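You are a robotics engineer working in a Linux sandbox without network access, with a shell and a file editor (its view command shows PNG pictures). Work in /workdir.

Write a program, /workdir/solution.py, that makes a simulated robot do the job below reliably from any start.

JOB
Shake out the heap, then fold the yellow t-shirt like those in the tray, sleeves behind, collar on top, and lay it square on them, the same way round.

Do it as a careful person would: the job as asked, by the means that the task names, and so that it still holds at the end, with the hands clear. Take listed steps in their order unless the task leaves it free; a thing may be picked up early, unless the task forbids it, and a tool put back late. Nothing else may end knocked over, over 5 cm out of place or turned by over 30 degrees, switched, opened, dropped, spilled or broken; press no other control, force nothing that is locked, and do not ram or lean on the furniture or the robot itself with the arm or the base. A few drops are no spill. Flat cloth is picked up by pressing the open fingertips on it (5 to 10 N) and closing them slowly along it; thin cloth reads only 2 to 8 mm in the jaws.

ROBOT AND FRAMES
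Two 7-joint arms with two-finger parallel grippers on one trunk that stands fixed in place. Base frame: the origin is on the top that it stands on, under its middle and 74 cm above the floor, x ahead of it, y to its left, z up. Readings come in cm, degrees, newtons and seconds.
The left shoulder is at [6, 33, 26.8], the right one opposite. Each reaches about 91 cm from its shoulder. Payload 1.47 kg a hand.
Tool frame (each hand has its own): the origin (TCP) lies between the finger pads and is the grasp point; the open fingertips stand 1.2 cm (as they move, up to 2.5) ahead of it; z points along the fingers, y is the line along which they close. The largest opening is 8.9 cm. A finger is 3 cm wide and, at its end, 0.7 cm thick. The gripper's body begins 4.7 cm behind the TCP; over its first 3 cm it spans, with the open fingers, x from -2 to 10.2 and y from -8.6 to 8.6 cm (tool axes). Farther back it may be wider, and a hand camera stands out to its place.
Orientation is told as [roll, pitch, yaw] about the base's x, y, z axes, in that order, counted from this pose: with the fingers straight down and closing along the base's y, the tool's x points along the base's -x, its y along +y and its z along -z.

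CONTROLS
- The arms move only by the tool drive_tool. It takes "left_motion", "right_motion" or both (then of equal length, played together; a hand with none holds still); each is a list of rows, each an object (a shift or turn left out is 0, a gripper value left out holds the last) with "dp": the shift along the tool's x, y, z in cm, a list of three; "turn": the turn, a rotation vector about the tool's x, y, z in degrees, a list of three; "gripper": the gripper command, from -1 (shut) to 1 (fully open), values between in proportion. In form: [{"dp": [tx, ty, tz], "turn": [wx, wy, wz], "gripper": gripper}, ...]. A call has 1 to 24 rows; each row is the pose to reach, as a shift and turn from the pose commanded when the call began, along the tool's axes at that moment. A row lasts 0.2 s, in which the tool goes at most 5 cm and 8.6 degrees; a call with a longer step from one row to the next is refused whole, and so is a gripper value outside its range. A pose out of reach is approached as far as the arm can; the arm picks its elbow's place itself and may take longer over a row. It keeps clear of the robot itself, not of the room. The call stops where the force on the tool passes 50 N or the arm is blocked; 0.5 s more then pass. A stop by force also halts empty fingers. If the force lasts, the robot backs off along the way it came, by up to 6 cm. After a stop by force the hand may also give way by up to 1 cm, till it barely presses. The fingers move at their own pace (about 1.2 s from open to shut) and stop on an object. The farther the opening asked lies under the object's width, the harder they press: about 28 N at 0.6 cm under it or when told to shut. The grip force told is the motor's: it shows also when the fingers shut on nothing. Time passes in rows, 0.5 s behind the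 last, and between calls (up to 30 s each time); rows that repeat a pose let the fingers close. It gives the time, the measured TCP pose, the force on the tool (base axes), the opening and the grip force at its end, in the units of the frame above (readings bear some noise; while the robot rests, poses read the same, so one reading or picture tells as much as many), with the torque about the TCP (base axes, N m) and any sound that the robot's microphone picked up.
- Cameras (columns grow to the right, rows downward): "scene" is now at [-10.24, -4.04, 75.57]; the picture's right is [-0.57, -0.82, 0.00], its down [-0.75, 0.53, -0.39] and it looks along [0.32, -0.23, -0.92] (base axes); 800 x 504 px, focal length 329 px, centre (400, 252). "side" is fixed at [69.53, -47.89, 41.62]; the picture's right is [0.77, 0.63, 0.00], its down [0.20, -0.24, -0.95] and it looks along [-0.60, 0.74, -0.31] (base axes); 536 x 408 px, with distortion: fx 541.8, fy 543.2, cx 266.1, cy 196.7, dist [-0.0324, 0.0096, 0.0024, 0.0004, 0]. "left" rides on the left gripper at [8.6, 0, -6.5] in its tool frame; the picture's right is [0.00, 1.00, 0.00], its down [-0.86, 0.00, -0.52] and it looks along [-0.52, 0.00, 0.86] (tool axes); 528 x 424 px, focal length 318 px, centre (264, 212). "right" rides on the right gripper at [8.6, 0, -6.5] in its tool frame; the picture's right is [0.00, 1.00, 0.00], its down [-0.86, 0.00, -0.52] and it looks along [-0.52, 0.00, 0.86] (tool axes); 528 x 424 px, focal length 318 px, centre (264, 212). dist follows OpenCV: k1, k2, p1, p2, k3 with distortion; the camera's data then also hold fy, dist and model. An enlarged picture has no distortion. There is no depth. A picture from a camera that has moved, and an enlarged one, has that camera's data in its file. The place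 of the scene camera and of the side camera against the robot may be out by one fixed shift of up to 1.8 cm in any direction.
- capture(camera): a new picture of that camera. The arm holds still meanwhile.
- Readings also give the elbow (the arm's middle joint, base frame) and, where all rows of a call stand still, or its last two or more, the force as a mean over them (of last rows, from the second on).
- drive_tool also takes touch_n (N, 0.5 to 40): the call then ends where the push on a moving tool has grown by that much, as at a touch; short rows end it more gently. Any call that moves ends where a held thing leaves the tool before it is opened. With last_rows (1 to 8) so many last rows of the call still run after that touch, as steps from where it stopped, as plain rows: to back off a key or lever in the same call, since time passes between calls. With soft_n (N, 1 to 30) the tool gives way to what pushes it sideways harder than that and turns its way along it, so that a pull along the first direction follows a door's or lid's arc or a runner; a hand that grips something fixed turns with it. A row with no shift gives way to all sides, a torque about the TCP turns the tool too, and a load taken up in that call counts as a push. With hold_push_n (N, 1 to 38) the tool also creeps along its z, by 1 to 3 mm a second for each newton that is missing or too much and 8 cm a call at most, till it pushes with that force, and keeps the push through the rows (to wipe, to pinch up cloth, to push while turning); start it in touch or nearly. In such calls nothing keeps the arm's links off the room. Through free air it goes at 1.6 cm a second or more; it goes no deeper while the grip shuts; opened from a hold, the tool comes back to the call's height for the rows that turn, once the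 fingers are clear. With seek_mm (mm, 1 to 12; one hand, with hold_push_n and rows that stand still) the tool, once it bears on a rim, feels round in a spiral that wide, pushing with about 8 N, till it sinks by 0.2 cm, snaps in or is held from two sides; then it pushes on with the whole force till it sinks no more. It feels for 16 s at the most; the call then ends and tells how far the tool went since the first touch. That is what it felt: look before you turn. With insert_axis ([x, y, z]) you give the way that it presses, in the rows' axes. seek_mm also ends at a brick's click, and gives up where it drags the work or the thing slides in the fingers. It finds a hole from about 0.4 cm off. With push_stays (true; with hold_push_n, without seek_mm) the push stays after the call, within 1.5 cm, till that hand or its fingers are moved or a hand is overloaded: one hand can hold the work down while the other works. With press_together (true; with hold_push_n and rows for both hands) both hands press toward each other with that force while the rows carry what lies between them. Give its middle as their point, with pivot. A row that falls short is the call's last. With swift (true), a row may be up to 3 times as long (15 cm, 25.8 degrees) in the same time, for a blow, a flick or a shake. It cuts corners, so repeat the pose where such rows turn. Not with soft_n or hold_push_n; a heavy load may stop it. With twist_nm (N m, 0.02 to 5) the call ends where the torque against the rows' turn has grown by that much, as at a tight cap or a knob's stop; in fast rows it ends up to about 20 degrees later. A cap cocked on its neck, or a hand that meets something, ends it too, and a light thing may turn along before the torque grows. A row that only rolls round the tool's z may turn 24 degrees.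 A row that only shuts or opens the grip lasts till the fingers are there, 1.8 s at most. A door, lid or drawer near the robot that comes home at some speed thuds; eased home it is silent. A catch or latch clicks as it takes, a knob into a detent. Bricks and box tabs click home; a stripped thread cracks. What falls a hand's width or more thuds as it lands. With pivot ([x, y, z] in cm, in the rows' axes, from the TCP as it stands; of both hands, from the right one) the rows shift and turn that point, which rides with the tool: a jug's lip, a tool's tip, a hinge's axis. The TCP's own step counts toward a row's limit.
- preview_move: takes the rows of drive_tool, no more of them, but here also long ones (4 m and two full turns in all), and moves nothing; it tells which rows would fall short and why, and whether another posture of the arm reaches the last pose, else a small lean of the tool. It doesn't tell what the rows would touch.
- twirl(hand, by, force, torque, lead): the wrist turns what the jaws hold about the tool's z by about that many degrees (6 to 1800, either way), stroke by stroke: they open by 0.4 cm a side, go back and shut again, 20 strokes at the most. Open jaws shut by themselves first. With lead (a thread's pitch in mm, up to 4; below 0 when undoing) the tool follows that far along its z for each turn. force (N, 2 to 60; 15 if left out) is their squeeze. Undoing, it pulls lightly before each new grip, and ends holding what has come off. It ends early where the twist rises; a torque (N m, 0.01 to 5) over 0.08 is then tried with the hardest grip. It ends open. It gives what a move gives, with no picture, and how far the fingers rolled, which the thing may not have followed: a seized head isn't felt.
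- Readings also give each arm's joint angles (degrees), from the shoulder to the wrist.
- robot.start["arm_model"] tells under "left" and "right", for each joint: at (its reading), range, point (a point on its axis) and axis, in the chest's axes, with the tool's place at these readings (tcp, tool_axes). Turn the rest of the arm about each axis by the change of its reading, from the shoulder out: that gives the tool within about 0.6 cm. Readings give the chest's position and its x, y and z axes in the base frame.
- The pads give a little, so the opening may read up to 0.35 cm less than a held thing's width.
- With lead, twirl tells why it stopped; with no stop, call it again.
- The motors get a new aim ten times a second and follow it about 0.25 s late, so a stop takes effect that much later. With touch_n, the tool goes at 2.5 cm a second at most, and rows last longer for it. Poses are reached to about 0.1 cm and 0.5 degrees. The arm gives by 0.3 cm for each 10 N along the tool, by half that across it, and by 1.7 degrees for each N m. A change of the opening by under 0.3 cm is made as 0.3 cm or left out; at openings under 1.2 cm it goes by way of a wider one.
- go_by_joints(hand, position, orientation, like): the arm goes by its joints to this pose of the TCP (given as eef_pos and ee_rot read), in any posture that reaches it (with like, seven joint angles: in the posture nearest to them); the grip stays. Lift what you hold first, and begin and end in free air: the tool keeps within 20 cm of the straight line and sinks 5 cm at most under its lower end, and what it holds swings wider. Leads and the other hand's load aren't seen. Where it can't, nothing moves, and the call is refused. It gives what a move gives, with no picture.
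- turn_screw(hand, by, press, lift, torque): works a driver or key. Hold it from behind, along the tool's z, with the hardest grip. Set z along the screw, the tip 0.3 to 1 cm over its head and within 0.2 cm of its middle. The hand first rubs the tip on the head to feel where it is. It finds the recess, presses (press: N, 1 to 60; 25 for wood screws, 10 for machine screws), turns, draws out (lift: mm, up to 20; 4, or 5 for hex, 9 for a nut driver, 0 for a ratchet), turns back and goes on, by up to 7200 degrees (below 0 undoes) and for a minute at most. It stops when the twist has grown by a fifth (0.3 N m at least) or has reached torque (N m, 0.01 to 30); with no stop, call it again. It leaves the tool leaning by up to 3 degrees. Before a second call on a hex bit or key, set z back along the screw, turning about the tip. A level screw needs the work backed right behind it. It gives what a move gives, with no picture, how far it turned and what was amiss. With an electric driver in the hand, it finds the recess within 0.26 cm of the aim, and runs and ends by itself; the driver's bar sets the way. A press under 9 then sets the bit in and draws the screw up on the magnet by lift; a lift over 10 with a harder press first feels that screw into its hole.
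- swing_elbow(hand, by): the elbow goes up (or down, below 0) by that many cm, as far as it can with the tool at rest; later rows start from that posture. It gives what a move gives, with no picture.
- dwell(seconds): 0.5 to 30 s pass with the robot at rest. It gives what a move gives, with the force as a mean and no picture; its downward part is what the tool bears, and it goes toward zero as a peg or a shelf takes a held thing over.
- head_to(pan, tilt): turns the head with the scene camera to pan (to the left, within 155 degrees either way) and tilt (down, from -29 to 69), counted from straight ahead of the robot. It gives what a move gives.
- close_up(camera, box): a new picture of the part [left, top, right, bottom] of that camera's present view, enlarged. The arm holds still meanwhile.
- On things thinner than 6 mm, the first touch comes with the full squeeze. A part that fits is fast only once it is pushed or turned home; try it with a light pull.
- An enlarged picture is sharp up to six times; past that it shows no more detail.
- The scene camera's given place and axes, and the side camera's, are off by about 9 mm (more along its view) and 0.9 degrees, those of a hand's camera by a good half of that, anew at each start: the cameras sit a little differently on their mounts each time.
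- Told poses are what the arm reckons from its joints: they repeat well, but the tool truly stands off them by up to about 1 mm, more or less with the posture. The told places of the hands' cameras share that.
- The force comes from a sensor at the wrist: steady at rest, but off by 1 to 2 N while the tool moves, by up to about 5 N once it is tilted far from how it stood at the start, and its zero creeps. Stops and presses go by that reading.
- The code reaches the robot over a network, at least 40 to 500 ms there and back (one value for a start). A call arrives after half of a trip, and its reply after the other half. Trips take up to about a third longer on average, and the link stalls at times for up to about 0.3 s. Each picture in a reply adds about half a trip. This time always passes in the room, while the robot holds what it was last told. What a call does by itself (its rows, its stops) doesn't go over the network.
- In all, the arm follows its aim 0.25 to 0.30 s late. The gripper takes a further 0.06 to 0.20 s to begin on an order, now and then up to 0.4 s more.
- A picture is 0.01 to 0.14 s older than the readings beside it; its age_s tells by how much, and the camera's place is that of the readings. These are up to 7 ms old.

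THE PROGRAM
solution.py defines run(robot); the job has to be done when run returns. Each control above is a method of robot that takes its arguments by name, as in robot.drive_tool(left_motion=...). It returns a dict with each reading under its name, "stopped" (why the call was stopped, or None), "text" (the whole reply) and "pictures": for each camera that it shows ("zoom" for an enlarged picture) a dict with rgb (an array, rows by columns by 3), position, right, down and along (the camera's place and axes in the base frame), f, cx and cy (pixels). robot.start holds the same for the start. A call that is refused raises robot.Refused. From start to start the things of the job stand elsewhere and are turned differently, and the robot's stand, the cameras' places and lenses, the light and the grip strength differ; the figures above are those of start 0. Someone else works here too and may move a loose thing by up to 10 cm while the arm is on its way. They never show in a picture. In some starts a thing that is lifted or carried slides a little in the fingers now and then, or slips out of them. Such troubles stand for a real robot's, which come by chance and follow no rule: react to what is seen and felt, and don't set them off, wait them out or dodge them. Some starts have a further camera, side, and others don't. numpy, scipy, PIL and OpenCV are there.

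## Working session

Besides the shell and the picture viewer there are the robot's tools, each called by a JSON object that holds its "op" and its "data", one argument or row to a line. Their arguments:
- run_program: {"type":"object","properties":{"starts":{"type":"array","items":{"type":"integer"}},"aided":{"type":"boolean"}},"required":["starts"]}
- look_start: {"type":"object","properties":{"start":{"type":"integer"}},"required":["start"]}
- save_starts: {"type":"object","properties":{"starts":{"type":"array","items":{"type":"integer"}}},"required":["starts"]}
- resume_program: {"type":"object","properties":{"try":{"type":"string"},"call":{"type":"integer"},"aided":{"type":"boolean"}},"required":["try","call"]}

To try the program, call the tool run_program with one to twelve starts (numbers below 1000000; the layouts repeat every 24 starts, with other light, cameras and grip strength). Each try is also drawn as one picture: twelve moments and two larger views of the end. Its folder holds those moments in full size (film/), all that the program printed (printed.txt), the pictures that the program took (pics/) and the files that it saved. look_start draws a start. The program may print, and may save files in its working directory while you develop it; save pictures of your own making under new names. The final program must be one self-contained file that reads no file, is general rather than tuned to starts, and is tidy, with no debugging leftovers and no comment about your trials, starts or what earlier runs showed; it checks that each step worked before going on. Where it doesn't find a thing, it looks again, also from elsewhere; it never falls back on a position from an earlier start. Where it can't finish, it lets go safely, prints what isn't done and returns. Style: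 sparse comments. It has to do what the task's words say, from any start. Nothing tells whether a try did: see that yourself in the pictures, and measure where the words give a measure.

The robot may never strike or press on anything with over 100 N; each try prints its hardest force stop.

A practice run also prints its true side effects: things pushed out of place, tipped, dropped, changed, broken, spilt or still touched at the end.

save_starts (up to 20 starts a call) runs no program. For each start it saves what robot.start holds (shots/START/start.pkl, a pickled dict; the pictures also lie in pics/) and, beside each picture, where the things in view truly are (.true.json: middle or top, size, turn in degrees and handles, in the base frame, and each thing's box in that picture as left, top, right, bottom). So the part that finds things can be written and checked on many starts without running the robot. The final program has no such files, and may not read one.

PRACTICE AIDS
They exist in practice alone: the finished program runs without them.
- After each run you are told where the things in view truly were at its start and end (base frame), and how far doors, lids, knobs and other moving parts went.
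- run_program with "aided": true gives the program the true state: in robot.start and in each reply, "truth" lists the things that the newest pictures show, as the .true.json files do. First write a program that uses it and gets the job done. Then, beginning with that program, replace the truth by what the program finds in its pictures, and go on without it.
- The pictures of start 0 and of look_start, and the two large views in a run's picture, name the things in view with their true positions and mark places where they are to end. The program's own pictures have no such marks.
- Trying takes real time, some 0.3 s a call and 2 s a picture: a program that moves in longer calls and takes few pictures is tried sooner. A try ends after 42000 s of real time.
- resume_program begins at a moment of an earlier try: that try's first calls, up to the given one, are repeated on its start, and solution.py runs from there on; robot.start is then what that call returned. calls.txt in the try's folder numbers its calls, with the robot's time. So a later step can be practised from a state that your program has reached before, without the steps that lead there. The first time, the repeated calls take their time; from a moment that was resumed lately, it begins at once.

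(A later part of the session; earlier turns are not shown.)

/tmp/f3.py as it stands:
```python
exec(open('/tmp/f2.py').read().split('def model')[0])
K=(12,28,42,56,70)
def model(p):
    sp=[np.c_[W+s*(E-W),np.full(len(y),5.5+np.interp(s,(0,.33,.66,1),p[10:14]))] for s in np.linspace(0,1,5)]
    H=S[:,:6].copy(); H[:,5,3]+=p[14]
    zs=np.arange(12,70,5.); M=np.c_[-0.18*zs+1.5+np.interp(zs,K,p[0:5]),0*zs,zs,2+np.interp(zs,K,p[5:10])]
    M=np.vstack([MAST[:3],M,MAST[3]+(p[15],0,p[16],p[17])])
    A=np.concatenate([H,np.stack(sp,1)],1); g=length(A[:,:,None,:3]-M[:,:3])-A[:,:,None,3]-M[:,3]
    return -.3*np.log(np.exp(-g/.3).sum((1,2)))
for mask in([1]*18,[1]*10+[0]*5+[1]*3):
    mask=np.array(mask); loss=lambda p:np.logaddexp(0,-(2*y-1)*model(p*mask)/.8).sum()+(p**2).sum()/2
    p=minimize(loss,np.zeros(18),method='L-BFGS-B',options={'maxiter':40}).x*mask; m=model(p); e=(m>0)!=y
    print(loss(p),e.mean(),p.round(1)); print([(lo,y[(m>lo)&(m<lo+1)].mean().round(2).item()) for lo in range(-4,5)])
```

```bash
cd /workdir; cat dev/build.sh; cat dev/_v.py; cat dev/f3.py; cat dev/ed.py; ls dev; ls
```

```text
#!/bin/bash
# build.sh [experiment file]; without one, builds the clean program
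cd /workdir
if [ -z "$1" ]; then cat src/*.py | grep -v "# DEV" > solution.py; else
(cat src/*.py dev/hook.py; python3 dev/ids.py; cat "$@"; cat <<'X'

def run(robot):
    out=sys.stdout; sys.stdout=open('log.txt','w',buffering=1)
    try: experiment(Logged(robot))
    except Exception:
        import traceback; traceback.print_exc(file=sys.stdout)
    sys.stdout.close(); sys.stdout=out
X
) > solution.py; fi
python3 -c "import ast;ast.parse(open('solution.py').read())"
VAR.update(limit=6500,once=1)
_ex=experiment
def experiment(robot):
    global WAIST,DROOP
    i=[480,481,482,484,485,487,488,493,497,499,503,502].index(start_id(robot)); WAIST=(10,13)[i%2]; DROOP=(35,30)[i//2%2]; print(VAR,WAIST,DROOP); _ex(robot)
VAR={}
def skip(stage): return False
def checkpoint(J,stage):
    if time.time()-J.arms.robot.t0>VAR.get('limit',7000): raise KeyboardInterrupt
def restart(J):
    if VAR.get('once'): raise KeyboardInterrupt
def finish(robot):
    print('END',[(t['name'],t['centre'],t.get('corners'),t.get('top_z')) for t in robot.dwell(seconds=.5).get('truth',[]) if 'yellow' in t['name'] or 'green' in t['name']])
main=run
def experiment(robot):
    try: main(robot)
    except KeyboardInterrupt: print('TIME')
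    finish(robot)
def sub(f,*pairs):
    p='/workdir/src/'+{'a':'a_motion','b':'b_vision','c':'c_moves','d':'d_job'}[f]+'.py'; s=open(p).read()
    for a,b in zip(pairs[::2],pairs[1::2]):
        if isinstance(a,tuple):
            i=s.index(a[0]); j=s.index(a[1],i+1); s=s[:i]+b+s[j:]
        else:
            assert s.count(a)==1,(s.count(a),a); s=s.replace(a,b)
    open(p,'w').write(s)
_rs.py
_v.py
base0.py
blk.py
build.sh
cal.py
cl.py
e1.py
e10.py
e11.py
e12.py
e2.py
e3.py
e4.py
e5.py
e6.py
e7.py
e8.py
e9.py
ed.py
end.py
ev.sh
f1.py
f2.py
f3.py
fc.py
feat.py
fitmast.py
fk.py
gm.py
hc.py
hf.py
hook.py
ids.py
jut.py
lay.py
log.sh
mock.py
mont.py
off.py
plan.py
plan2.py
plan3.py
plan4.py
plan5.py
prim.py
rs.py
rv.py
s3.py
se.py
sh.py
show.py
sl.py
sl2.py
src_v0
src_v1
src_v2
src_v3
src_v4
src_v5
src_v6
src_v7
src_v8
src_x45
st.py
t1.py
tr.py
x1.py
x2.py
x3.py
zs.py
zz.py
dev
pics
runs
shots
solution.py
src
start0
view
```

```bash
cd /workdir; cat src/b_vision.py
```

```text
def disc(radius):
    return cv2.getStructuringElement(cv2.MORPH_ELLIPSE, (2 * max(int(radius), 1) + 1,) * 2)


def grid(x_range, y_range, step):
    return np.stack(np.meshgrid(np.arange(*x_range, step), np.arange(*y_range, step), indexing="ij"), -1)


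class Frame:
    """A frame on the table: v runs along the given bearing, u to the right of it."""

    def __init__(self, origin, angle):
        self.origin, self.angle = np.array(origin, float), float(angle)
        self.u, self.v = direction(angle - 90), direction(angle)

    def place(self, uv):
        return self.origin + np.asarray(uv, float) @ np.array([self.u, self.v])

    def local(self, xy):
        return (np.asarray(xy) - self.origin) @ np.array([self.u, self.v]).T

    def moved(self, along, across=0.0):
        return Frame(self.place((across, along)), self.angle)

    def toward(self, other, share):
        return Frame(self.origin + share * (other.origin - self.origin),
                     self.angle + share * (other.angle - self.angle))


def between(left, right):
    """The frame midway between two points, with u toward the right one."""
    return Frame((left + right) / 2, wrap(bearing(right - left) + 90))


class View:
    """A head camera picture; the correction is a turn and shift on the mount and a fixed shift."""

    def __init__(self, picture, correction, gains=1.0):
        self.picture, self.gains = picture, gains
        axes = np.array([picture[key] for key in ("right", "down", "along")]).T
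        self.axes = axes @ Rotation.from_rotvec(correction[:3], degrees=True).as_matrix()
        self.position = picture["position"] + axes @ correction[3:6] + correction[6:]
        self.focal, self.centre = picture["f"], np.array([picture["cx"], picture["cy"]])

    @property
    def rgb(self):
        return (self.picture["rgb"] * self.gains / 255).astype(np.float32)

    def project(self, points):
        local = (np.asarray(points, float) - self.position) @ self.axes
        return self.centre + self.focal * local[..., :2] / np.maximum(local[..., 2:], 1.0)

    def unproject(self, pixels, z):
        rays = lifted((np.asarray(pixels) - self.centre) / self.focal, 1) @ self.axes.T
        return (self.position + rays * (z - self.position[2]) / np.minimum(rays[..., 2:], -0.01))[..., :2]

    def scale(self, point):
        return self.focal / ((np.asarray(point) - self.position) @ self.axes[:, 2])

    def sample(self, image, points, outside=0.0):
        pixels = self.project(points)
        return ndimage.map_coordinates(image.astype(np.float32), [pixels[..., 1], pixels[..., 0]],
                                       order=1, cval=outside)

    def colours(self):
        hue, saturation, value = cv2.split(cv2.cvtColor(cv2.GaussianBlur(self.rgb, (0, 0), 1), cv2.COLOR_RGB2HSV))
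        lit = value > 0.12
        return {"yellow": lit & (hue > 37) & (hue < 68) & (saturation > 0.35) & (hue + 30 * saturation > 60),
                "shaded": lit & (hue > 31) & (hue < 68) & (hue + 30 * saturation > 56) & (saturation > 0.35),
                "green": lit & (hue > 85) & (hue < 175) & (saturation > 0.12),
                "blue": lit & (hue > 190) & (hue < 250) & (saturation > 0.25),
                "red": (value > 0.4) & ((hue < 18) | (hue > 345)) & (saturation > 0.53)}

    def blobs(self, mask, z):
        """The outlines on the plane z of the mask's patches."""
        contours, _ = cv2.findContours(mask.astype(np.uint8), cv2.RETR_EXTERNAL, cv2.CHAIN_APPROX_NONE)
        shapes = [self.unproject(contour[:, 0], z) for contour in contours if len(contour) > 40]
        return [Outline(shape) for shape in shapes if length(shape).max() < 130]


class Outline:
    """A closed anticlockwise curve on the table, evenly sampled."""
    STEP = 0.25

    def __init__(self, points, smooth=1.0):
        points = np.asarray(points, float)
        area = cv2.contourArea(points.astype(np.float32), oriented=True)
        closed = np.vstack([points, points[:1]])[::1 if area > 0 else -1]
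        run = np.r_[0, np.cumsum(length(np.diff(closed, axis=0)))]
        marks = np.linspace(0, run[-1], max(int(run[-1] / self.STEP), 8), endpoint=False)
        even = np.stack([np.interp(marks, run, column) for column in closed.T], -1)
        self.points = ndimage.gaussian_filter1d(even, smooth, axis=0, mode="wrap")
        self.area = abs(area)
        moments = cv2.moments(self.points.astype(np.float32))
        self.centre = np.array([moments["m10"], moments["m01"]]) / max(moments["m00"], 1e-6)
        self.normals = self.outward(0.75)
        self.tree = cKDTree(self.points)

    def ahead(self, distance):
        return np.roll(self.points, -int(round(distance / self.STEP)), axis=0)

    def outward(self, span):
        return unit(self.ahead(span) - self.ahead(-span))[:, ::-1] * (1, -1)

    def bends(self, span):
        """The turn at each point, positive at outer corners."""
        return wrap(bearing(self.ahead(span) - self.points) - bearing(self.points - self.ahead(-span)))

    def outside(self, points):
        """Signed distance, positive outside."""
        distance, index = self.tree.query(points)
        return distance * np.sign(np.sum((points - self.points[index]) * self.normals[index], -1) + 1e-9)


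class Head:
    def __init__(self, arms):
        self.arms = arms
        self.correction, self.gains = np.zeros(9), np.ones(3)
        self.sightings = []
        self.aim = self.wide = None

    def view(self, picture):
        return View(picture, self.correction, self.gains)

    def look(self, pan=0.0, tilt=62.0):
        if self.aim != (pan, tilt):
            self.arms.call("head_to", pan=float(pan), tilt=float(tilt))
            self.aim = (pan, tilt)
        self.wide = self.arms.call("capture", camera="scene")["pictures"]["scene"]
        return self.view(self.wide)

    def shows(self, xy):
        pixels = self.view(self.wide).project(lifted(xy, 0.6))
        return np.all((pixels > 3) & (pixels < np.array(self.wide["rgb"].shape[1::-1]) - 4))

    def zoom(self, points, border):
        """An enlarged view of the points with a border in cm."""
        view, points = self.view(self.wide), np.atleast_2d(points)
        size = np.array(self.wide["rgb"].shape[1::-1])
        pixels = view.project(points)
        extent = np.ptp(pixels, axis=0) + 2 * border * view.scale(points.mean(0))
        half = size * np.clip((extent / size).max(), 1 / 5.5, 0.98) / 2
        middle = np.clip((pixels.min(0) + pixels.max(0)) / 2, half, size - half)
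        box = [int(edge) for edge in (*(middle - half), *(middle + half))]
        return self.view(self.arms.call("close_up", camera="scene", box=box)["pictures"]["zoom"])

    def balance_white(self):
        """Takes the white of the robot's own shoulders as neutral."""
        view = View(self.wide, self.correction)
        spots = np.vstack([lifted(grid((-2, 2), (-2, 2), 0.25).reshape(-1, 2) + SHOULDER[hand][:2], 30)
                           for hand in HANDS])
        white = np.array([np.median(view.sample(channel, spots)) for channel in cv2.split(view.rgb)])
        self.gains = np.clip(white.mean() / np.maximum(white, 0.01), 0.8, 1.25)

    def sight_fingertips(self, hand):
        """Finds the shut black fingertips and refits the camera's correction to the sightings that agree."""
        at = self.arms.at(hand)
        view = self.zoom(at_tips(at)[:3], 7)
        clearness, pixel = find_fingertips(view, at)
        if clearness < 0.6:
            return
        self.sightings.append((clearness, view.picture, at_tips(at)[:3], pixel))
        self.sightings.sort(key=lambda sighting: -sighting[0])
        while True:
            self.correction = least_squares(lambda guess: np.r_[self.misses(guess).ravel() / 0.1, guess / 1.5],
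                                            np.zeros(9)).x
            if length(self.misses(self.correction)).max() < 0.25:
                return
            self.sightings.pop()

    def misses(self, correction):
        views = [(View(picture, correction), tip, pixel) for _, picture, tip, pixel in self.sightings]
        return np.array([(view.project(tip) - pixel) / view.scale(tip) for view, tip, pixel in views])


def find_fingertips(view, at):
    """How clearly the colourless fingertips stand out, and at which pixel."""
    tip = at_tips(at)[:3]
    scale, expected = view.scale(tip), view.project(tip)
    reach = int(4 * scale)

    def silhouette(back):
        corners = [(x * wide, y * thick, z) for x in (-1, 1) for y in (-1, 1)
                   for wide, thick, z in ((1.3, 0.6, 0), (1.55, 0.7, -0.3), (1.55, 0.7, -back))]
        pixels = view.project(tip + np.array(corners) @ tool_axes(at).T) - expected + reach
        hull = cv2.convexHull(np.round(16 * pixels).astype(np.int32))
        return cv2.fillConvexPoly(np.zeros((2 * reach + 1,) * 2, np.uint8), hull, 1, shift=4)

    inner = silhouette(1.5)
    rim = cv2.dilate(inner, disc(0.5 * scale)) & ~silhouette(5.0)
    rgb = cv2.GaussianBlur(view.rgb, (0, 0), 1.5)
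    colour = np.log(np.clip(np.ptp(rgb, axis=-1) + 0.3 * np.maximum(rgb.max(-1) - 0.3, 0), 0.05, 0.16))
    contrast = cv2.filter2D(colour, -1, rim / rim.sum() - inner / inner.sum())
    rows, columns = np.indices(contrast.shape)
    contrast[np.hypot(columns - expected[0], rows - expected[1]) > 4.5 * scale] = 0
    _, best, _, pixel = cv2.minMaxLoc(contrast)
    return best, np.array(pixel, float)


class Table:
    """The top's edges, where the wood's warm colour falls off, and the things on it as obstacles."""

    def __init__(self, ahead, astern=None):
        def edge(view, angle, span, nearest):
            red, _, blue = cv2.split(cv2.GaussianBlur(view.rgb, (0, 0), 1))
            warmth = 0.7 * np.log(np.maximum(red - blue, 0.04)) + 0.3 * np.log(red + 0.02)
            lines = view.sample(warmth, lifted(Frame((0, 0), angle).place(grid(span, (nearest, 110), 0.5)), 0), np.nan)
            drops = ndimage.correlate1d(lines, np.clip(np.arange(7, -8, -1), -3, 3) / 18, axis=1)
            drop = np.percentile(np.nan_to_num(drops), 45, axis=0)
            found = np.flatnonzero((drop > 0.17) & (drop == ndimage.maximum_filter1d(drop, 21)))
            return nearest + found[0] / 2 if len(found) else 110.0

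        self.front = edge(ahead, 0, (-28, 28), 25)
        self.left = edge(ahead, 90, (24, min(self.front, 60) - 1), 36)
        self.right = edge(ahead, -90, (1 - min(self.front, 60), -24), 36)
        self.back = edge(astern, 180, (-20, 20), 55) if astern else 5.0
        self.pile = None

    def inside(self, xy):
        x, y = np.moveaxis(xy, -1, 0)
        return np.min([self.front - x, self.back + x, self.left - y, self.right + y], axis=0)

    def clear(self, xy):
        """Distance from the tray, the arms' feet and the mast's foot."""
        xy = np.asarray(xy, float)
        beyond = np.abs(self.pile.frame.local(xy)) - self.pile.size / 2 - 3.3
        tray = length(np.maximum(beyond, 0)) + np.minimum(beyond.max(-1), 0)
        return np.min([tray, length(xy) - 5] + [length(xy - SHOULDER[hand][:2]) - 6.5 for hand in HANDS], axis=0)

    def admits(self, grip):
        """Whether the open fingers have room to come down."""
        fingers = [(u, v) for u in (-1.5, 1.5) for v in (-0.7, grip.opening + 0.7)]
        return self.clear(Frame(grip.point, bearing(grip.normal)).place(fingers)).min() > 0.3

    def pile_has_moved(self, view):
        local = grid((-24, 24), (-26, 26), 0.5).reshape(-1, 2)
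        ring = self.pile.frame.place(local[(np.abs(local) - self.pile.size / 2).max(1) > 2.5])
        return np.sum(view.sample(view.colours()["green"], lifted(ring[self.inside(ring) > 3], PILE_TOP))) > 24


class Packet:
    """The rectangle round a folded shirt; v points to the end nearest the given bearing."""

    def __init__(self, outline, near):
        def bulk(angle):
            sides = np.abs(outline.normals @ direction(angle)) < 0.3
            base = outline.normals @ direction(angle) < -0.95
            return wrap(4 * (bearing(outline.outward(2.5)[sides | base]) - angle)) / 4

        angle = cv2.minAreaRect(outline.points.astype(np.float32))[2]
        angle += 90 * round(wrap(near - angle) / 90)
        for _ in range(2):
            off = np.sort(bulk(angle))
            angle += off[len(off) // 5:len(off) - len(off) // 5].mean() if len(off) else 0
        local = Frame((0, 0), angle).local(outline.points)
        self.frame = Frame(Frame((0, 0), angle).place((local.min(0) + local.max(0)) / 2), angle)
        self.size = np.ptp(local, axis=0)
        self.outline = outline
        self.fill = outline.area / self.size.prod()

    def jut(self):
        """How far anything sticks out beyond the long sides."""
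        u, v = self.frame.local(self.outline.points).T
        middle = abs(v) < 0.36 * self.size[1]
        return self.size[0] / 2 - min(abs(np.median(u[middle & (side * u > 0)])) for side in (-1, 1))

    def collar_offset(self):
        """How far the collar lies beside the middle."""
        def misfit(place):
            u, v, turn = place
            collar = Frame(self.frame.place((u, self.size[1] / 2 - v)), self.frame.angle + turn).place(COLLAR)
            return np.abs(self.outline.outside(collar)).mean()

        return abs(min(itertools.product(np.arange(-4, 4.1, 0.25), np.arange(1.5, 4, 0.25), range(-12, 13, 3)),
                       key=misfit)[0])

    def is_like(self, pile):
        print("packet", self.frame.origin, self.frame.angle, self.size, self.fill, self.jut())  # DEV
        return np.abs(self.size - pile.size).max() < TOLERANCE and self.fill > 0.815 and self.jut() < 1.35


def find_pile(view, z):
    """The top shirt of the pile, with v toward its collar: the end with the neck's hollow."""
    mask = cv2.morphologyEx(view.colours()["green"].astype(np.uint8), cv2.MORPH_OPEN, disc(1))
    for outline in view.blobs(cv2.morphologyEx(mask, cv2.MORPH_CLOSE, disc(2)), z):
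        _, size, angle = cv2.minAreaRect(outline.points.astype(np.float32))
        if min(size) > 14 and max(size) < 32 and outline.area > 0.75 * np.prod(size) and length(outline.centre) < 80:
            def hollow(packet):
                end = np.stack([np.linspace(-0.45, 0.45, 19), np.full(19, 0.5)], -1) * packet.size
                return outline.outside(packet.frame.place(end)).mean()
            lengthwise = angle + (90 if size[1] > size[0] else 0)
            return max((Packet(outline, lengthwise + turn) for turn in (0, 180)), key=hollow)
    return None


def find_shirt(view, table, z=0.6):
    """The shirt's outline; on the pile only its lit top counts, as the tray's wood resembles it in shade."""
    colours = view.colours()
    scale = view.focal / 80
    sure = cv2.morphologyEx(colours["yellow"].astype(np.uint8), cv2.MORPH_OPEN, disc(0.4 * scale))
    near = cv2.distanceTransform(1 - sure, cv2.DIST_L2, 3) < 2.5 * scale
    yellow = near & (colours["shaded"] | colours["blue"] | colours["red"]) if z < PILE_TOP else sure
    yellow = cv2.morphologyEx(yellow.astype(np.uint8), cv2.MORPH_CLOSE, disc(0.25 * scale))
    yellow = cv2.morphologyEx(yellow, cv2.MORPH_OPEN, disc(0.25 * scale))
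    found = [outline for outline in view.blobs(yellow, z) if outline.area > 80 and table.inside(outline.centre) > -8]

    def solid(outline):
        inner = outline.centre + np.multiply.outer((0.2, 0.4, 0.6), outline.points - outline.centre)
        return view.sample(sure, lifted(inner, z)).mean()

    return max((outline for outline in found if solid(outline) > 0.4), key=lambda o: o.area, default=None)


def hemmed(view, outline, z=0.6):
    """For each outline point, how clearly a stitch line runs along the edge a hem's width inside."""
    depths = np.arange(0.3, 2.8, 0.05)
    points = outline.points[:, None] - outline.outward(1.0)[:, None] * depths[:, None]
    profile = view.sample(np.log(view.rgb[..., :2].mean(-1) + 0.02), lifted(points, z))
    profile = ndimage.gaussian_filter(profile, (1.2, 1.0), mode=("wrap", "nearest"))
    groove = np.minimum(profile[:, :-12], profile[:, 12:]) - profile[:, 6:-6]
    depth = groove[:, 6:32].max(1)
    stitched = (depth > 0.07) & (depth < 0.45) & (np.abs(outline.bends(1.0)) < 35)
    return ndimage.uniform_filter1d(stitched.astype(float), 21, mode="wrap")


HALF_SHIRT = np.array([(0, 0), (15.9, 0), (15.9, 27.5), (18.9, 26), (24.5, 35.2), (13.4, 40.6),
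                       (6.2, 43), (4.8, 44), (0, 42)])
SHIRT = Outline(np.vstack([HALF_SHIRT, HALF_SHIRT[-2:0:-1] * (-1, 1)])).points[::4]
BODY = SHIRT[(np.abs(SHIRT[:, 0]) < 12.5) | (SHIRT[:, 1] < 24)]
COLLAR = SHIRT[(np.abs(SHIRT[:, 0]) < 7.5) & (SHIRT[:, 1] > 40)] - HALF_SHIRT[-1]
PILE_TOP, TOLERANCE = 4.4, 2.3


def sleeve_laid_out(uv, droop):
    """Where a point of the sleeve belongs if that hangs from the collar's side by this angle at the most."""
    root = HALF_SHIRT[6]
    return root + min(length(uv - root), 19.3) * direction(max(bearing(uv - root), -droop))


class Sight:
    """The yellow shirt as one enlarged picture shows it."""

    def __init__(self, view, outline):
        self.view, self.outline = view, outline
        self.hemmed = hemmed(view, outline)

    def has_moved(self, view, table):
        """Whether a later view, in which the arms may hide some of the shirt, shows it elsewhere."""
        now = find_shirt(view, table)
        return now is not None and np.sum(self.outline.outside(now.points) > 1.8) * now.STEP > 8

    def on_pile(self, pile):
        """The folded shirt on the pile; it is thickest at its fold, and its far edges are seen at their top."""
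        outline, pixels = self.outline, self.view.project(lifted(self.outline.points, PILE_TOP + 2))
        thickness = np.interp(pile.frame.local(outline.points)[:, 1], (-9, 5, 12), (2.6, 2.0, 0.4))
        far = np.sum(outline.outward(3) * unit(outline.points - self.view.position[:2]), -1)
        heights = PILE_TOP + 0.3 + thickness * (0.6 + 0.4 * np.clip(2 * far, -1, 1))
        return Packet(Outline(self.view.unproject(pixels, heights[:, None])), pile.frame.angle)

    def chest_print(self):
        """The points, four to a square cm, at which the print on the chest shows."""
        points = grid((-30, 30), (-30, 30), 0.5).reshape(-1, 2) + self.outline.centre
        hull = Outline(cv2.convexHull(self.outline.points.astype(np.float32))[:, 0])
        points, colours = points[hull.outside(points) < 0], self.view.colours()
        return points[self.view.sample(colours["blue"] | colours["red"], lifted(points, 0.6)) > 0.5]

    def face_up(self):
        return len(self.chest_print()) > 45

    def cuffs(self):
        """For each outline point, how much it looks like the middle of a cuff that lies free."""
        outline = self.outline
        normals = outline.outward(1.5)

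        def recedes(start, end):
            return np.clip(np.sum(unit(outline.ahead(start) - outline.ahead(end)) * normals, -1), 0, 0.85) / 0.85

        free = np.max([(0.4 + recedes(span, span + 2.5)) * (0.4 + recedes(-span, -span - 2.5)) for span in (4, 5.5)], 0)
        straight = 1 / (1 + (outline.bends(2.0) / 45) ** 2)
        outlying = length(outline.points - outline.centre)
        outlying /= outlying.max()
        return ndimage.uniform_filter1d((self.hemmed + 0.2) * free / 2 * straight * outlying, 9, mode="wrap")

    def edge(self, index):
        return self.outline.points[index], self.outline.outward(1.5)[index]

    def edge_near(self, xy):
        return self.edge(self.outline.tree.query(xy)[1])

    def fit(self, frame, model, reach=6.0):
        """Slides the model onto the outline."""
        outline = self.outline
        for limit in np.geomspace(reach, 0.6, 24):
            points = frame.place(model)
            distance, index = outline.tree.query(points)
            weight = 1 / (1 + (distance / limit) ** 2)
            normals, arms = outline.normals[index], points - frame.origin
            slopes = np.c_[normals, np.radians(arms[:, 0] * normals[:, 1] - arms[:, 1] * normals[:, 0])]
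            gaps = np.sum((outline.points[index] - points) * normals, -1)
            step = np.linalg.lstsq(np.vstack([slopes * weight[:, None], np.eye(3) / 2]),
                                   np.r_[gaps * weight, 0, 0, 0], rcond=None)[0]
            frame = Frame(frame.origin + step[:2], frame.angle + step[2])
        return frame

    def misfit(self, frame, model):
        return np.abs(self.outline.outside(frame.place(model)))

    def hem_side(self, known=None):
        """The frame in the middle of a long, straight, hemmed stretch of the outline, if there is one."""
        outline, likely = self.outline, self.hemmed
        if known:
            likely = np.maximum(likely, np.all(np.abs(known.local(outline.points)) < (17, 2.5), -1))
        level = likely * (np.abs(outline.bends(3.0)) < 35)
        run = ndimage.uniform_filter1d(level, int(24 / outline.STEP), mode="wrap") * (np.abs(outline.bends(11)) < 30)
        middle = run.argmax()
        return Frame(outline.points[middle], bearing(-outline.outward(10)[middle])) if run[middle] > 0.55 else None

    def hem(self, known=None):
        """The shirt's frame and the two ends of its hem, if most of the hem lies straight."""
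        frame = self.hem_side(known)
        if frame is None:
            return None
        near = np.roll(self.outline.points, 90 - self.outline.tree.query(frame.origin)[1], axis=0)[:180]
        start, end = (np.argmax(frame.local(near) @ (side, -1)) for side in (-1, 1))
        frame = between(near[start], near[end])
        straight = np.abs(frame.local(near[start:end])[:, 1]).max(initial=0) < 2.8
        return (frame, near[[start, end]]) if straight and 21 < length(near[end] - near[start]) < 35 else None

    def outermost(self, frame, side, low, high):
        """The u, counted outward, and the v of the cloth's farthest point to one side between two heights."""
        local = frame.local(self.outline.points) * (side, 1)
        return max(local[(local[:, 1] > low) & (local[:, 1] < high)].tolist(), default=(0, low))

    def extent(self, frame, side, low, high):
        return self.outermost(frame, side, low, high)[0]
```

```bash
cd /workdir; cat src/c_moves.py; cat dev/s3.py; cat dev/end.py; cat dev/hook.py
```

```text
class Grip:
    """A pinch at the cloth's edge: one finger stays on the cloth, the other sweeps the edge in."""

    def __init__(self, edge, normal, depth=2.1, lean=4.0, z=0.7):
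        self.normal, self.lean, self.z = unit(normal), lean, z
        self.point = np.asarray(edge) - depth * self.normal
        self.opening = depth + 2.2

    def headings(self, hand):
        middle = azimuth(hand, self.point)
        turns = wrap(bearing(self.normal) + np.array([90, -90]) - middle)
        return middle + turns[np.abs(turns) < 168]

    def descent(self, heading):
        xy = self.point + self.normal * self.opening / 2
        return [pose(xy, self.z + height, heading, self.lean * self.normal, self.opening) for height in (11, 3.5, 1, 0)]


class Move:
    """Grips, and stages of fingertip poses to follow from them, whose headings count from the grips'."""

    def __init__(self, grips, *stages):
        self.grips, self.stages = grips, stages

    def routes(self, starts):
        def posture(hand, heading):
            start, descent = at_tips(starts[hand]), self.grips[hand].descent(heading)
            onward = [altered(tip, heading=tip[HEADING] + heading) for stage in self.stages for tip in stage[hand]]
            return Posture(hand, [start] + swing(hand, start, descent[0]) + descent[1:] + onward)

        counts = [6, 1, 2] + [len(next(iter(stage.values()))) for stage in self.stages]
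        choices = [[posture(hand, heading) for heading in grip.headings(hand)] for hand, grip in self.grips.items()]
        return [Route(starts, dict(zip(self.grips, postures)), counts) for postures in itertools.product(*choices)]


def fold_arc(start, end, height, raised=0.7, turn=0.0):
    """The way of an edge, held at the height raised, that is folded over from start to end."""
    shares = np.linspace(0, 1, 9)[1:]
    rise = 0.37 * length(end - start) * np.abs(np.sin(np.pi * shares)) ** 0.9 * (1 - 0.3 * shares)
    heights = np.maximum(0.7 + shares * (height - 0.7) + rise, raised + shares * (height - raised))
    return [pose(start + share * (end - start), z, min(2 * share, 1) * turn) for share, z in zip(shares, heights)]


def drawing(start, shift):
    """Draws the cloth along by its edge, which is held higher than the tray's rim."""
    return [pose(start + share * shift, z, 0) for share, z in ((0.15, 2.5), (0.5, DRAW_HEIGHT), (1, DRAW_HEIGHT))]


# Distance from the end and height, as shares of the hanging length, that lay cloth down without a ruck.
LAYING = np.array([(1, 1.02), (0.78, 0.82), (0.52, 0.55), (0.28, 0.28), (0.1, 0.09), (0, 0)])
SHAKING = np.array([(8, -3), (8, -3), (-4, 1), (-4, 1)] * 2 + [(0, 0)] * 2)
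DIAGONAL, DRAG, DRAW, DRAW_HEIGHT = 48, 6, 9, 5


def trailing(hand, start, line, turn):
    """One hand lifts the shirt clear from its start, then lays it out along the line's v."""
    rise = [altered(start, z=z) for z in (max(start[Z], 35), DIAGONAL + 11)]
    lay = [pose(line.place((0, DRAG + along)), 3 + up, turn) for along, up in LAYING * DIAGONAL]
    return ({hand: [start] + rise + swing(hand, rise[-1], altered(lay[0], z=DIAGONAL + 8))},
            {hand: lay + [pose(line.origin, 1.5, turn)]})


def unwound(at, trail):
    """Shifts a pose along the trailing cloth by the length that its lean winds round the fingertips."""
    return altered(at, xy=at[XY] + 1.15 * np.radians(at[LEAN] @ trail) * trail)


def dragging(hand, grip, line):
    """Laying the shirt against the way that the gripped edge faced turns it over."""
    swung = azimuth(hand, line.place((0, DIAGONAL))) - azimuth(hand, grip.point)
    turn = swung + np.clip(wrap(line.angle - bearing(grip.normal) - swung), -100, 100)
    return Move({hand: grip}, *trailing(hand, pose(grip.point - 2 * grip.normal, 14, 0), line, turn))


class Hanger:
    """Two hands, the first on the side of -u, that hold cloth which hangs down from them by drop."""

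    def __init__(self, points, width, drop, goal):
        self.sides = dict(zip(points, (-1, 1)))
        self.width, self.drop, self.goal, self.height = width, drop, goal, drop + 8
        self.spread = length(np.subtract(*points.values()))
        frame = between(*points.values())
        self.frame = Frame(frame.origin, goal.angle + wrap(frame.angle - goal.angle))

    def ways(self, stations):
        """Each station is a frame, a height and the hands' distance."""
        return {hand: [pose(frame.place((side * width / 2, 0)), z, frame.angle - self.frame.angle)
                       for frame, z, width in stations] for hand, side in self.sides.items()}

    def lift(self, along):
        return self.ways([(self.frame.toward(self.goal.moved(along), far), high * self.height,
                           self.spread + far * (self.width - self.spread))
                          for far, high in ((0.08, 0.2), (0.25, 0.5), (0.5, 0.8), (0.75, 0.95), (1, 1))])

    def peel(self, along):
        """Up and over the cloth, then round to the goal."""
        up = [(self.frame.moved(far * self.drop), high * self.height, self.width)
              for far, high in ((0.05, 0.14), (0.28, 0.38), (0.6, 0.68), (0.7, 1))]
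        return self.ways(up + [(up[-1][0].toward(self.goal.moved(along), share), self.height + 1, self.width)
                               for share in (0.25, 0.5, 0.75, 1)])

    def shake(self, along):
        return self.ways([(self.goal.moved(along + far), self.height + up, self.width) for far, up in SHAKING])

    def lay(self, trail, z=1.0):
        """Down to the goal; trail is the share of the cloth that is drawn out along its v, or against it."""
        return self.ways([(self.goal.moved(trail * far), z + up, self.width) for far, up in LAYING * self.drop])


class Ground:
    """Finds where on the table the shirt has room and the hands can work upright."""

    def __init__(self, table, behind):
        self.table = table
        self.angle = 180 if behind else 0
        self.sides = dict(zip(HANDS[::-1] if behind else HANDS, (-1, 1)))
        self.frame = Frame((0, 0), self.angle)
        points = self.frame.place(grid((-48, 49), (0, 91), 3.0))
        self.leans = {}
        for hand in HANDS:
            tips = np.zeros(points.shape[:2] + (len(LEANS), 7))
            tips[..., XY], tips[..., LEAN] = points[:, :, None], LEANS
            tips[..., HEADING] = azimuth(hand, points)[..., None]
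            room = arm_room(hand, at_tips(tips.reshape(-1, 7), -1))[1].reshape(tips.shape[:-1])
            self.leans[hand] = np.min(length(LEANS) + 6 * np.maximum(3 - room, 0), -1)

    def effort(self, hand, xy):
        cells = (self.frame.local(np.atleast_2d(xy)) + (48, 0)).T / 3
        return (ndimage.map_coordinates(self.leans[hand], cells, order=1, cval=200) / 15) ** 2

    def crowding(self, xy):
        return np.sum(np.maximum([1 - self.table.inside(xy).min(), 1.5 - self.table.clear(xy).min()], 0) ** 2)

    def folding_places(self):
        """The frames where the shirt is spread, hem toward the robot, and where its first fold draws it to."""
        near = -int(np.sign(self.frame.local(self.table.pile.frame.origin)[0]) < 0) or 1
        crossing = next(hand for hand, side in self.sides.items() if side == near)
        spread = np.vstack([BODY[::2], (22, 27), (-22, 27), (22, 36), (-22, 36)])
        drawn = np.c_[near * np.minimum(near * spread[:, 0], 13.5), spread[:, 1]]

        def twist(frame, hand, side):
            """Near its shoulder a hand on the hem has to turn its camera away from the other hand."""
            point = frame.place((7 * side, 0))
            turn = wrap(frame.angle - azimuth(hand, point)) - 90 * side
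            return (max(abs(turn) - 148, 0) / 5) ** 2 * (length(point - SHOULDER[hand][:2]) < 40)

        def cost(frame):
            before = frame.moved(0, -near * DRAW)
            return (self.crowding(before.place(spread)) + self.crowding(frame.place(drawn))
                    + ((frame.angle - self.angle) / 30) ** 2 + (self.frame.local(frame.origin)[0] / 30) ** 2
                    + min(self.effort(crossing, frame.place((-16 * near, 3)))[0], 4)
                    + sum(self.effort(hand, frame.place(np.array([(8, -3), (7, 37)]) * (side, 1))).sum()
                          + self.effort(hand, before.place((side * 13.5, 0)))[0] + twist(frame, hand, side)
                          for hand, side in self.sides.items()))

        origins = self.frame.place(grid((-18, 19), (15, 31), 1.5)).reshape(-1, 2)
        best = min((Frame(origin, self.angle + turn) for origin in origins for turn in range(-24, 25, 6)), key=cost)
        return best.moved(0, -near * DRAW), best

    def turning_place(self):
        """A crosswise frame for the shirt, in which either hand reaches either end of the hem."""
        def cost(frame):
            work = frame.place([(-13.5, 0), (13.5, 0)])
            return (self.crowding(frame.place(BODY[::2])) + sum(self.effort(hand, work).sum() for hand in HANDS)
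                    + (length(self.frame.local(frame.place((0, 20))) - (0, 38)) / 20) ** 2)

        origins = self.frame.place(grid((-24, 25), (26, 52), 2.0)).reshape(-1, 2)
        return min((Frame(origin, self.angle + turn) for origin in origins for turn in (-90, 90)), key=cost)

    def dragging_line(self, hand):
        """The frame where this hand ends with the shirt trailing along v, toward the other hand."""
        footprint = np.vstack([grid((-10, 11), (12, 58), 5.0).reshape(-1, 2), (-4, -2), (4, -2)])

        def cost(line):
            return (self.crowding(line.place(footprint))
                    + self.effort(hand, line.place([(0, 0), (0, DIAGONAL + DRAG)])).sum() / 2
                    + self.effort(OTHER[hand], line.place([(-7, 45), (7, 45)])).sum()
                    + (length(self.frame.local(line.place((0, 24))) - (0, 40)) / 20) ** 2)

        middles = self.frame.place(grid((-18, 19), (30, 60), 3.0)).reshape(-1, 2)
        return min((Frame(middle, self.angle + self.sides[hand] * turn).moved(-24)
                    for middle in middles for turn in range(60, 136, 10)), key=cost)


class Handler:
    """Takes hold of cloth, moves it and lets it go."""

    def __init__(self, arms):
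        self.arms = arms
        self.failed = []

    def holds(self, hand):
        return self.arms.opening[hand] < 1 and self.arms.width(hand) > 0.055

    def check(self, hands):
        if not all(self.holds(hand) and self.arms.width(hand) < 2.2 for hand in hands):
            raise Setback("the cloth is not in the fingers")

    def choose(self, moves, margin):
        """The easiest of the moves that the arms can do with the fingers upright enough to pinch."""
        plans = [(move, route) for move in moves for route in move.routes(self.arms.poses()) if route.margin > margin]
        plans.sort(key=lambda plan: plan[1].cost + 30 * sum(map(plan[1].resembles, self.failed)))
        for move, route in plans[:5]:
            route = self.arms.vetted(route)
            if route and not any(posture.unfit[posture.chain].any() for posture in route.postures.values()):
                print("take margin", route.margin, {h[0]: w[-1] for h, w in route.stages[2].items()})  # DEV
                return move, route
        raise OutOfReach("the cloth is out of reach")

    def take(self, moves, margin, confirm=lambda: None):
        """Pinches the cloth, if confirm finds it still in place, and gives the ways of the move's stages."""
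        move, route = self.choose(moves, margin)
        self.failed.append(route)
        self.arms.follow(route.stages[0], 8.0)
        for hand in move.grips:
            self.arms.spare_mast(hand)
        confirm()
        self.arms.follow(route.stages[1], 8.0)
        confirm()
        self.arms.follow(route.stages[2], touch_n=12)
        if any(self.arms.tip(hand)[Z] > grip.z + 1.5 for hand, grip in move.grips.items()):
            raise Setback("the fingers met something above the cloth")
        closing = {}
        for hand, grip in move.grips.items():
            at = self.arms.at(hand)
            shut = at_tips(altered(at_tips(at), xy=grip.point, opening=0), -1)
            closing[hand] = [at + share * (altered(shut, z=at[Z]) - at) for share in np.r_[0, np.linspace(0, 1, 7)]]
        try:
            self.arms.follow(closing, hold_push_n=6)
        except Setback:
            self.arms.follow({hand: way[-1:] for hand, way in closing.items()})
        self.check(closing)
        self.failed.clear()
        print("widths", [self.arms.width(h) for h in closing])  # DEV
        return route.stages[3:]

    def carry(self, ways, step=4.0, **options):
        self.arms.follow(ways, step, **options)
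        self.check(ways)

    def ways(self, *stages):
        """The ways for stages of fingertip poses whose headings count from the present ones."""
        def posture(hand):
            start = self.arms.tip(hand)
            onward = [altered(tip, heading=tip[HEADING] + start[HEADING]) for stage in stages for tip in stage[hand]]
            return Posture(hand, [start] + onward)

        postures = {hand: posture(hand) for hand in stages[0]}
        route = Route(self.arms.poses(), postures, [len(next(iter(stage.values()))) for stage in stages])
        return (self.arms.vetted(route) or route).stages

    def release(self, wipes, play=1.9):
        """Opens the fingers by the play and strokes the pinched edge out along the given shifts."""
        tips = {}
        for hand, wipe in wipes.items():
            tip, opening = self.arms.tip(hand), self.arms.width(hand) + play
            hooked = max(-tip[LEAN] @ unit(wipe), 0) / 30
            tips[hand] = [pose(tip[XY] + far * np.asarray(wipe), tip[Z] + up + min(up, 1) * hooked, 0, opening=opening)
                          for far, up in ((0, 0.3), (0, 0.6), (0.6 - 0.15 * hooked, 1), (1, 3.3), (1, 11))]
        self.arms.follow(*self.ways(tips))

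    def reach(self, tips, hands=HANDS):
        """Takes the hand that follows the fingertip poses best, either way round, to the first; gives the rest."""
        def route(hand, turn):
            way = [altered(tip, heading=tip[HEADING] + turn) for tip in tips]
            posture = Posture(hand, [self.arms.tip(hand)] + swing(hand, self.arms.tip(hand), way[0]) + way[1:])
            return Route(self.arms.poses(), {hand: posture}, [6, len(tips) - 1])

        routes = [route(hand, turn) for hand in hands for turn in range(-540, 541, 180)
                  if abs(tips[0][HEADING] + turn - azimuth(hand, tips[0])) < 160]
        best = self.arms.vetted(min(routes, key=lambda route: route.cost))
        if best is None or best.margin < 0:
            raise OutOfReach("the cloth is out of reach")
        self.arms.follow(best.stages[0], 7.0)
        return best.stages[1]

    def pat(self, xy, heading, z):
        """Presses the cloth lightly down with the open fingertips."""
        way = self.reach([pose(xy, z + height, heading, opening=5) for height in (12, 5.5, 0.3)])
        (hand, (above, down)), = way.items()
        self.arms.follow({hand: [above]})
        self.arms.follow({hand: [down]}, touch_n=3)
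        self.arms.follow({hand: [altered(above, z=above[Z] + 4)]})


# strip, packet and end views of a dev run
exec(open('/workdir/dev/cl.py').read())
def nums(l): return [float(x) for x in re.findall(r'-?\d+\.?\d*(?:e-?\d+)?',l)]
rows=[[],[],[],[]]
for d in sorted(glob.glob('/workdir/runs/'+sys.argv[1]+'*'))[eval('slice(%s)'%(sys.argv[2] if len(sys.argv)>2 else 'None'))]:
    r=os.path.basename(d); L=[];K=E=None; lab=open(d+'/log.txt').readline().split('}')[-1].strip()
    for l in open(d+'/log.txt'):
        if l[0]=='#': n=int(l.split()[0][1:])
        if l.startswith('fit '): x=nums(l); L.append((n,Frame(x[:2],x[2])))
        if l.startswith('stack end'): K=KK
        if l.startswith('packet '): KK=n
        if l.startswith('pile '): x=nums(l); PF=Frame(x[:2],x[2])
        if l.startswith('edges'): E=n
    k=6.5
    for i,(n,F) in enumerate([L[-3],L[-1],(K or L[-1][0],L[-1][1])]):
        rows[i].append(rect(sight(r,n),F,(-12,13),(-2,46) if i<2 else (16,46),k,r[9:]+' '+lab,model=False))
    rows[3].append(rect(sight(r,E,6.4),PF,(-12.5,12.5),(-15,15),k,'',6.2,False) if E else rows[2][-1]*0)
cv2.imwrite('/workdir/view/a.jpg',np.vstack([np.hstack(x) for x in rows]))
# end.py RUNPREFIX : rectified end views of clean runs
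exec(open('/workdir/dev/feat.py').read())
import json,re
np.set_printoptions(precision=1,suppress=True)
def load(f):
    d={k:np.array(v) if isinstance(v,list) else v for k,v in json.load(open(f[:-4]+'.json')).items()}; d['rgb']=cv2.imread(f)[...,::-1]; return d
ims=[]
for pre in sys.argv[1:]:
  for d in sorted(glob.glob('/workdir/runs/'+pre+'*'),key=lambda x:int(x.split('start')[1])):
    r=os.path.basename(d); fs=sorted(glob.glob(d+'/pics/*.png'),key=lambda f:int(os.path.basename(f).split('_')[0]))
    sc=[f for f in fs if 'scene' in f and os.path.exists(f[:-4]+'.json')]
    H=Head(None); H.wide=load([f for f in sc if abs(load(f)['right'][1]+1)<.01 and abs(load(f)['along'][2]+.883)<.01][0]); H.balance_white()
    zs=[f for f in fs if 'zoom' in f]; pile=None
    for f in zs[::-1]:
        pile=find_pile(H.view(load(f)),PILE_TOP)
        if pile: break
    pile.size+=1
    last=zs[-1] if int(os.path.basename(zs[-1]).split('_')[0])>=int(os.path.basename(fs[-1]).split('_')[0]) else [f for f in sc if load(f)['along'][1]<0 and load(f)['along'][0]<0][-1]
    v=H.view(load(last)); o=find_shirt(v,TB,PILE_TOP+2); q=Sight(v,o).on_pile(pile); L=pile.frame.local(q.outline.points)
    print(r,'edges',(np.array([-L.min(0),L.max(0)])-pile.size/2).ravel(),'skew %.1f'%wrap(q.frame.angle-pile.frame.angle),'size',q.size,'pile',pile.size,'fill %.2f jut %.1f'%(q.fill,q.jut()))
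    g=pile.frame.place(grid((-16,16),(-17,17),0.08)[:,::-1].transpose(1,0,2)); px=v.project(lifted(g,6.2)).astype(np.float32)
    im=cv2.remap(np.ascontiguousarray(v.picture['rgb'][...,::-1]),px[...,0],px[...,1],1); w,h=pile.size/.16; cx,cy=200,212
    cv2.rectangle(im,(int(cx-w),int(cy-h)),(int(cx+w),int(cy+h)),(255,0,0),1); cv2.putText(im,r[9:]+' %.1f %.2f'%(q.jut(),q.fill),(2,16),0,.6,(255,255,255),2); ims.append(im)
while len(ims)%4: ims.append(ims[0]*0)
cv2.imwrite('/workdir/view/a.jpg',np.vstack([np.hstack(ims[i:i+4]) for i in range(0,len(ims),4)]))

import time, pickle, sys
np.set_printoptions(suppress=True, precision=1, linewidth=200)
class Logged:
    def __init__(s, robot):
        s.r=robot; s.start=robot.start; s.Refused=robot.Refused; s.n=0; s.t0=time.time(); s.tr=None
    def __getattr__(s, name):
        def f(**k):
            s.n+=1
            try: o=getattr(s.r,name)(**k)
            except s.Refused as e:
                print(s.n,name,'REFUSED',e); raise
            ex={a:b for a,b in k.items() if not a.endswith('_motion') and a not in('like','position','orientation')}
            nr=[len(b) for a,b in k.items() if a.endswith('_motion')]
            print('#%d'%s.n,name,nr[:1],ex,'T%.0f'%(time.time()-s.t0),'t',o.get('t'),o.get('stopped') or '',o['text'][:260] if name=='preview_move' else '',flush=True)
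            if 'left_eef_pos' in o:
                for h in HANDS:
                    if h+'_motion' in k or k.get('hand')==h:
                        print('    ',h[0],*[o[h+q] for q in('_eef_pos','_ee_rot','_ft_force','_width','_finger_force')],np.round(o[h+'_joint angles']).astype(int))
                for l in o['text'].split('\n'):
                    if not l.startswith(('t:','left_','right_','chest','head','left joints','right joints')): print('     !',l[:300])
            for t in o.get('truth',[]):
                if 'yellow' in t['name'] and name=='drive_tool':
                    q=str([t.get(a) for a in('own_corners','neck','lies_open','top_z')])
                    if q!=s.tr: print('     T',q)
                    s.tr=q
            for c,p in o.get('pictures',{}).items():
                d=dict(p); d['rgb']=cv2.imencode('.png',p['rgb'])[1]; d['truth']=o.get('truth'); d['fix']=globals().get('FIX',lambda:None)()
                pickle.dump(d,open('p%03d.pkl'%s.n,'wb'))
            return o
        return f
```

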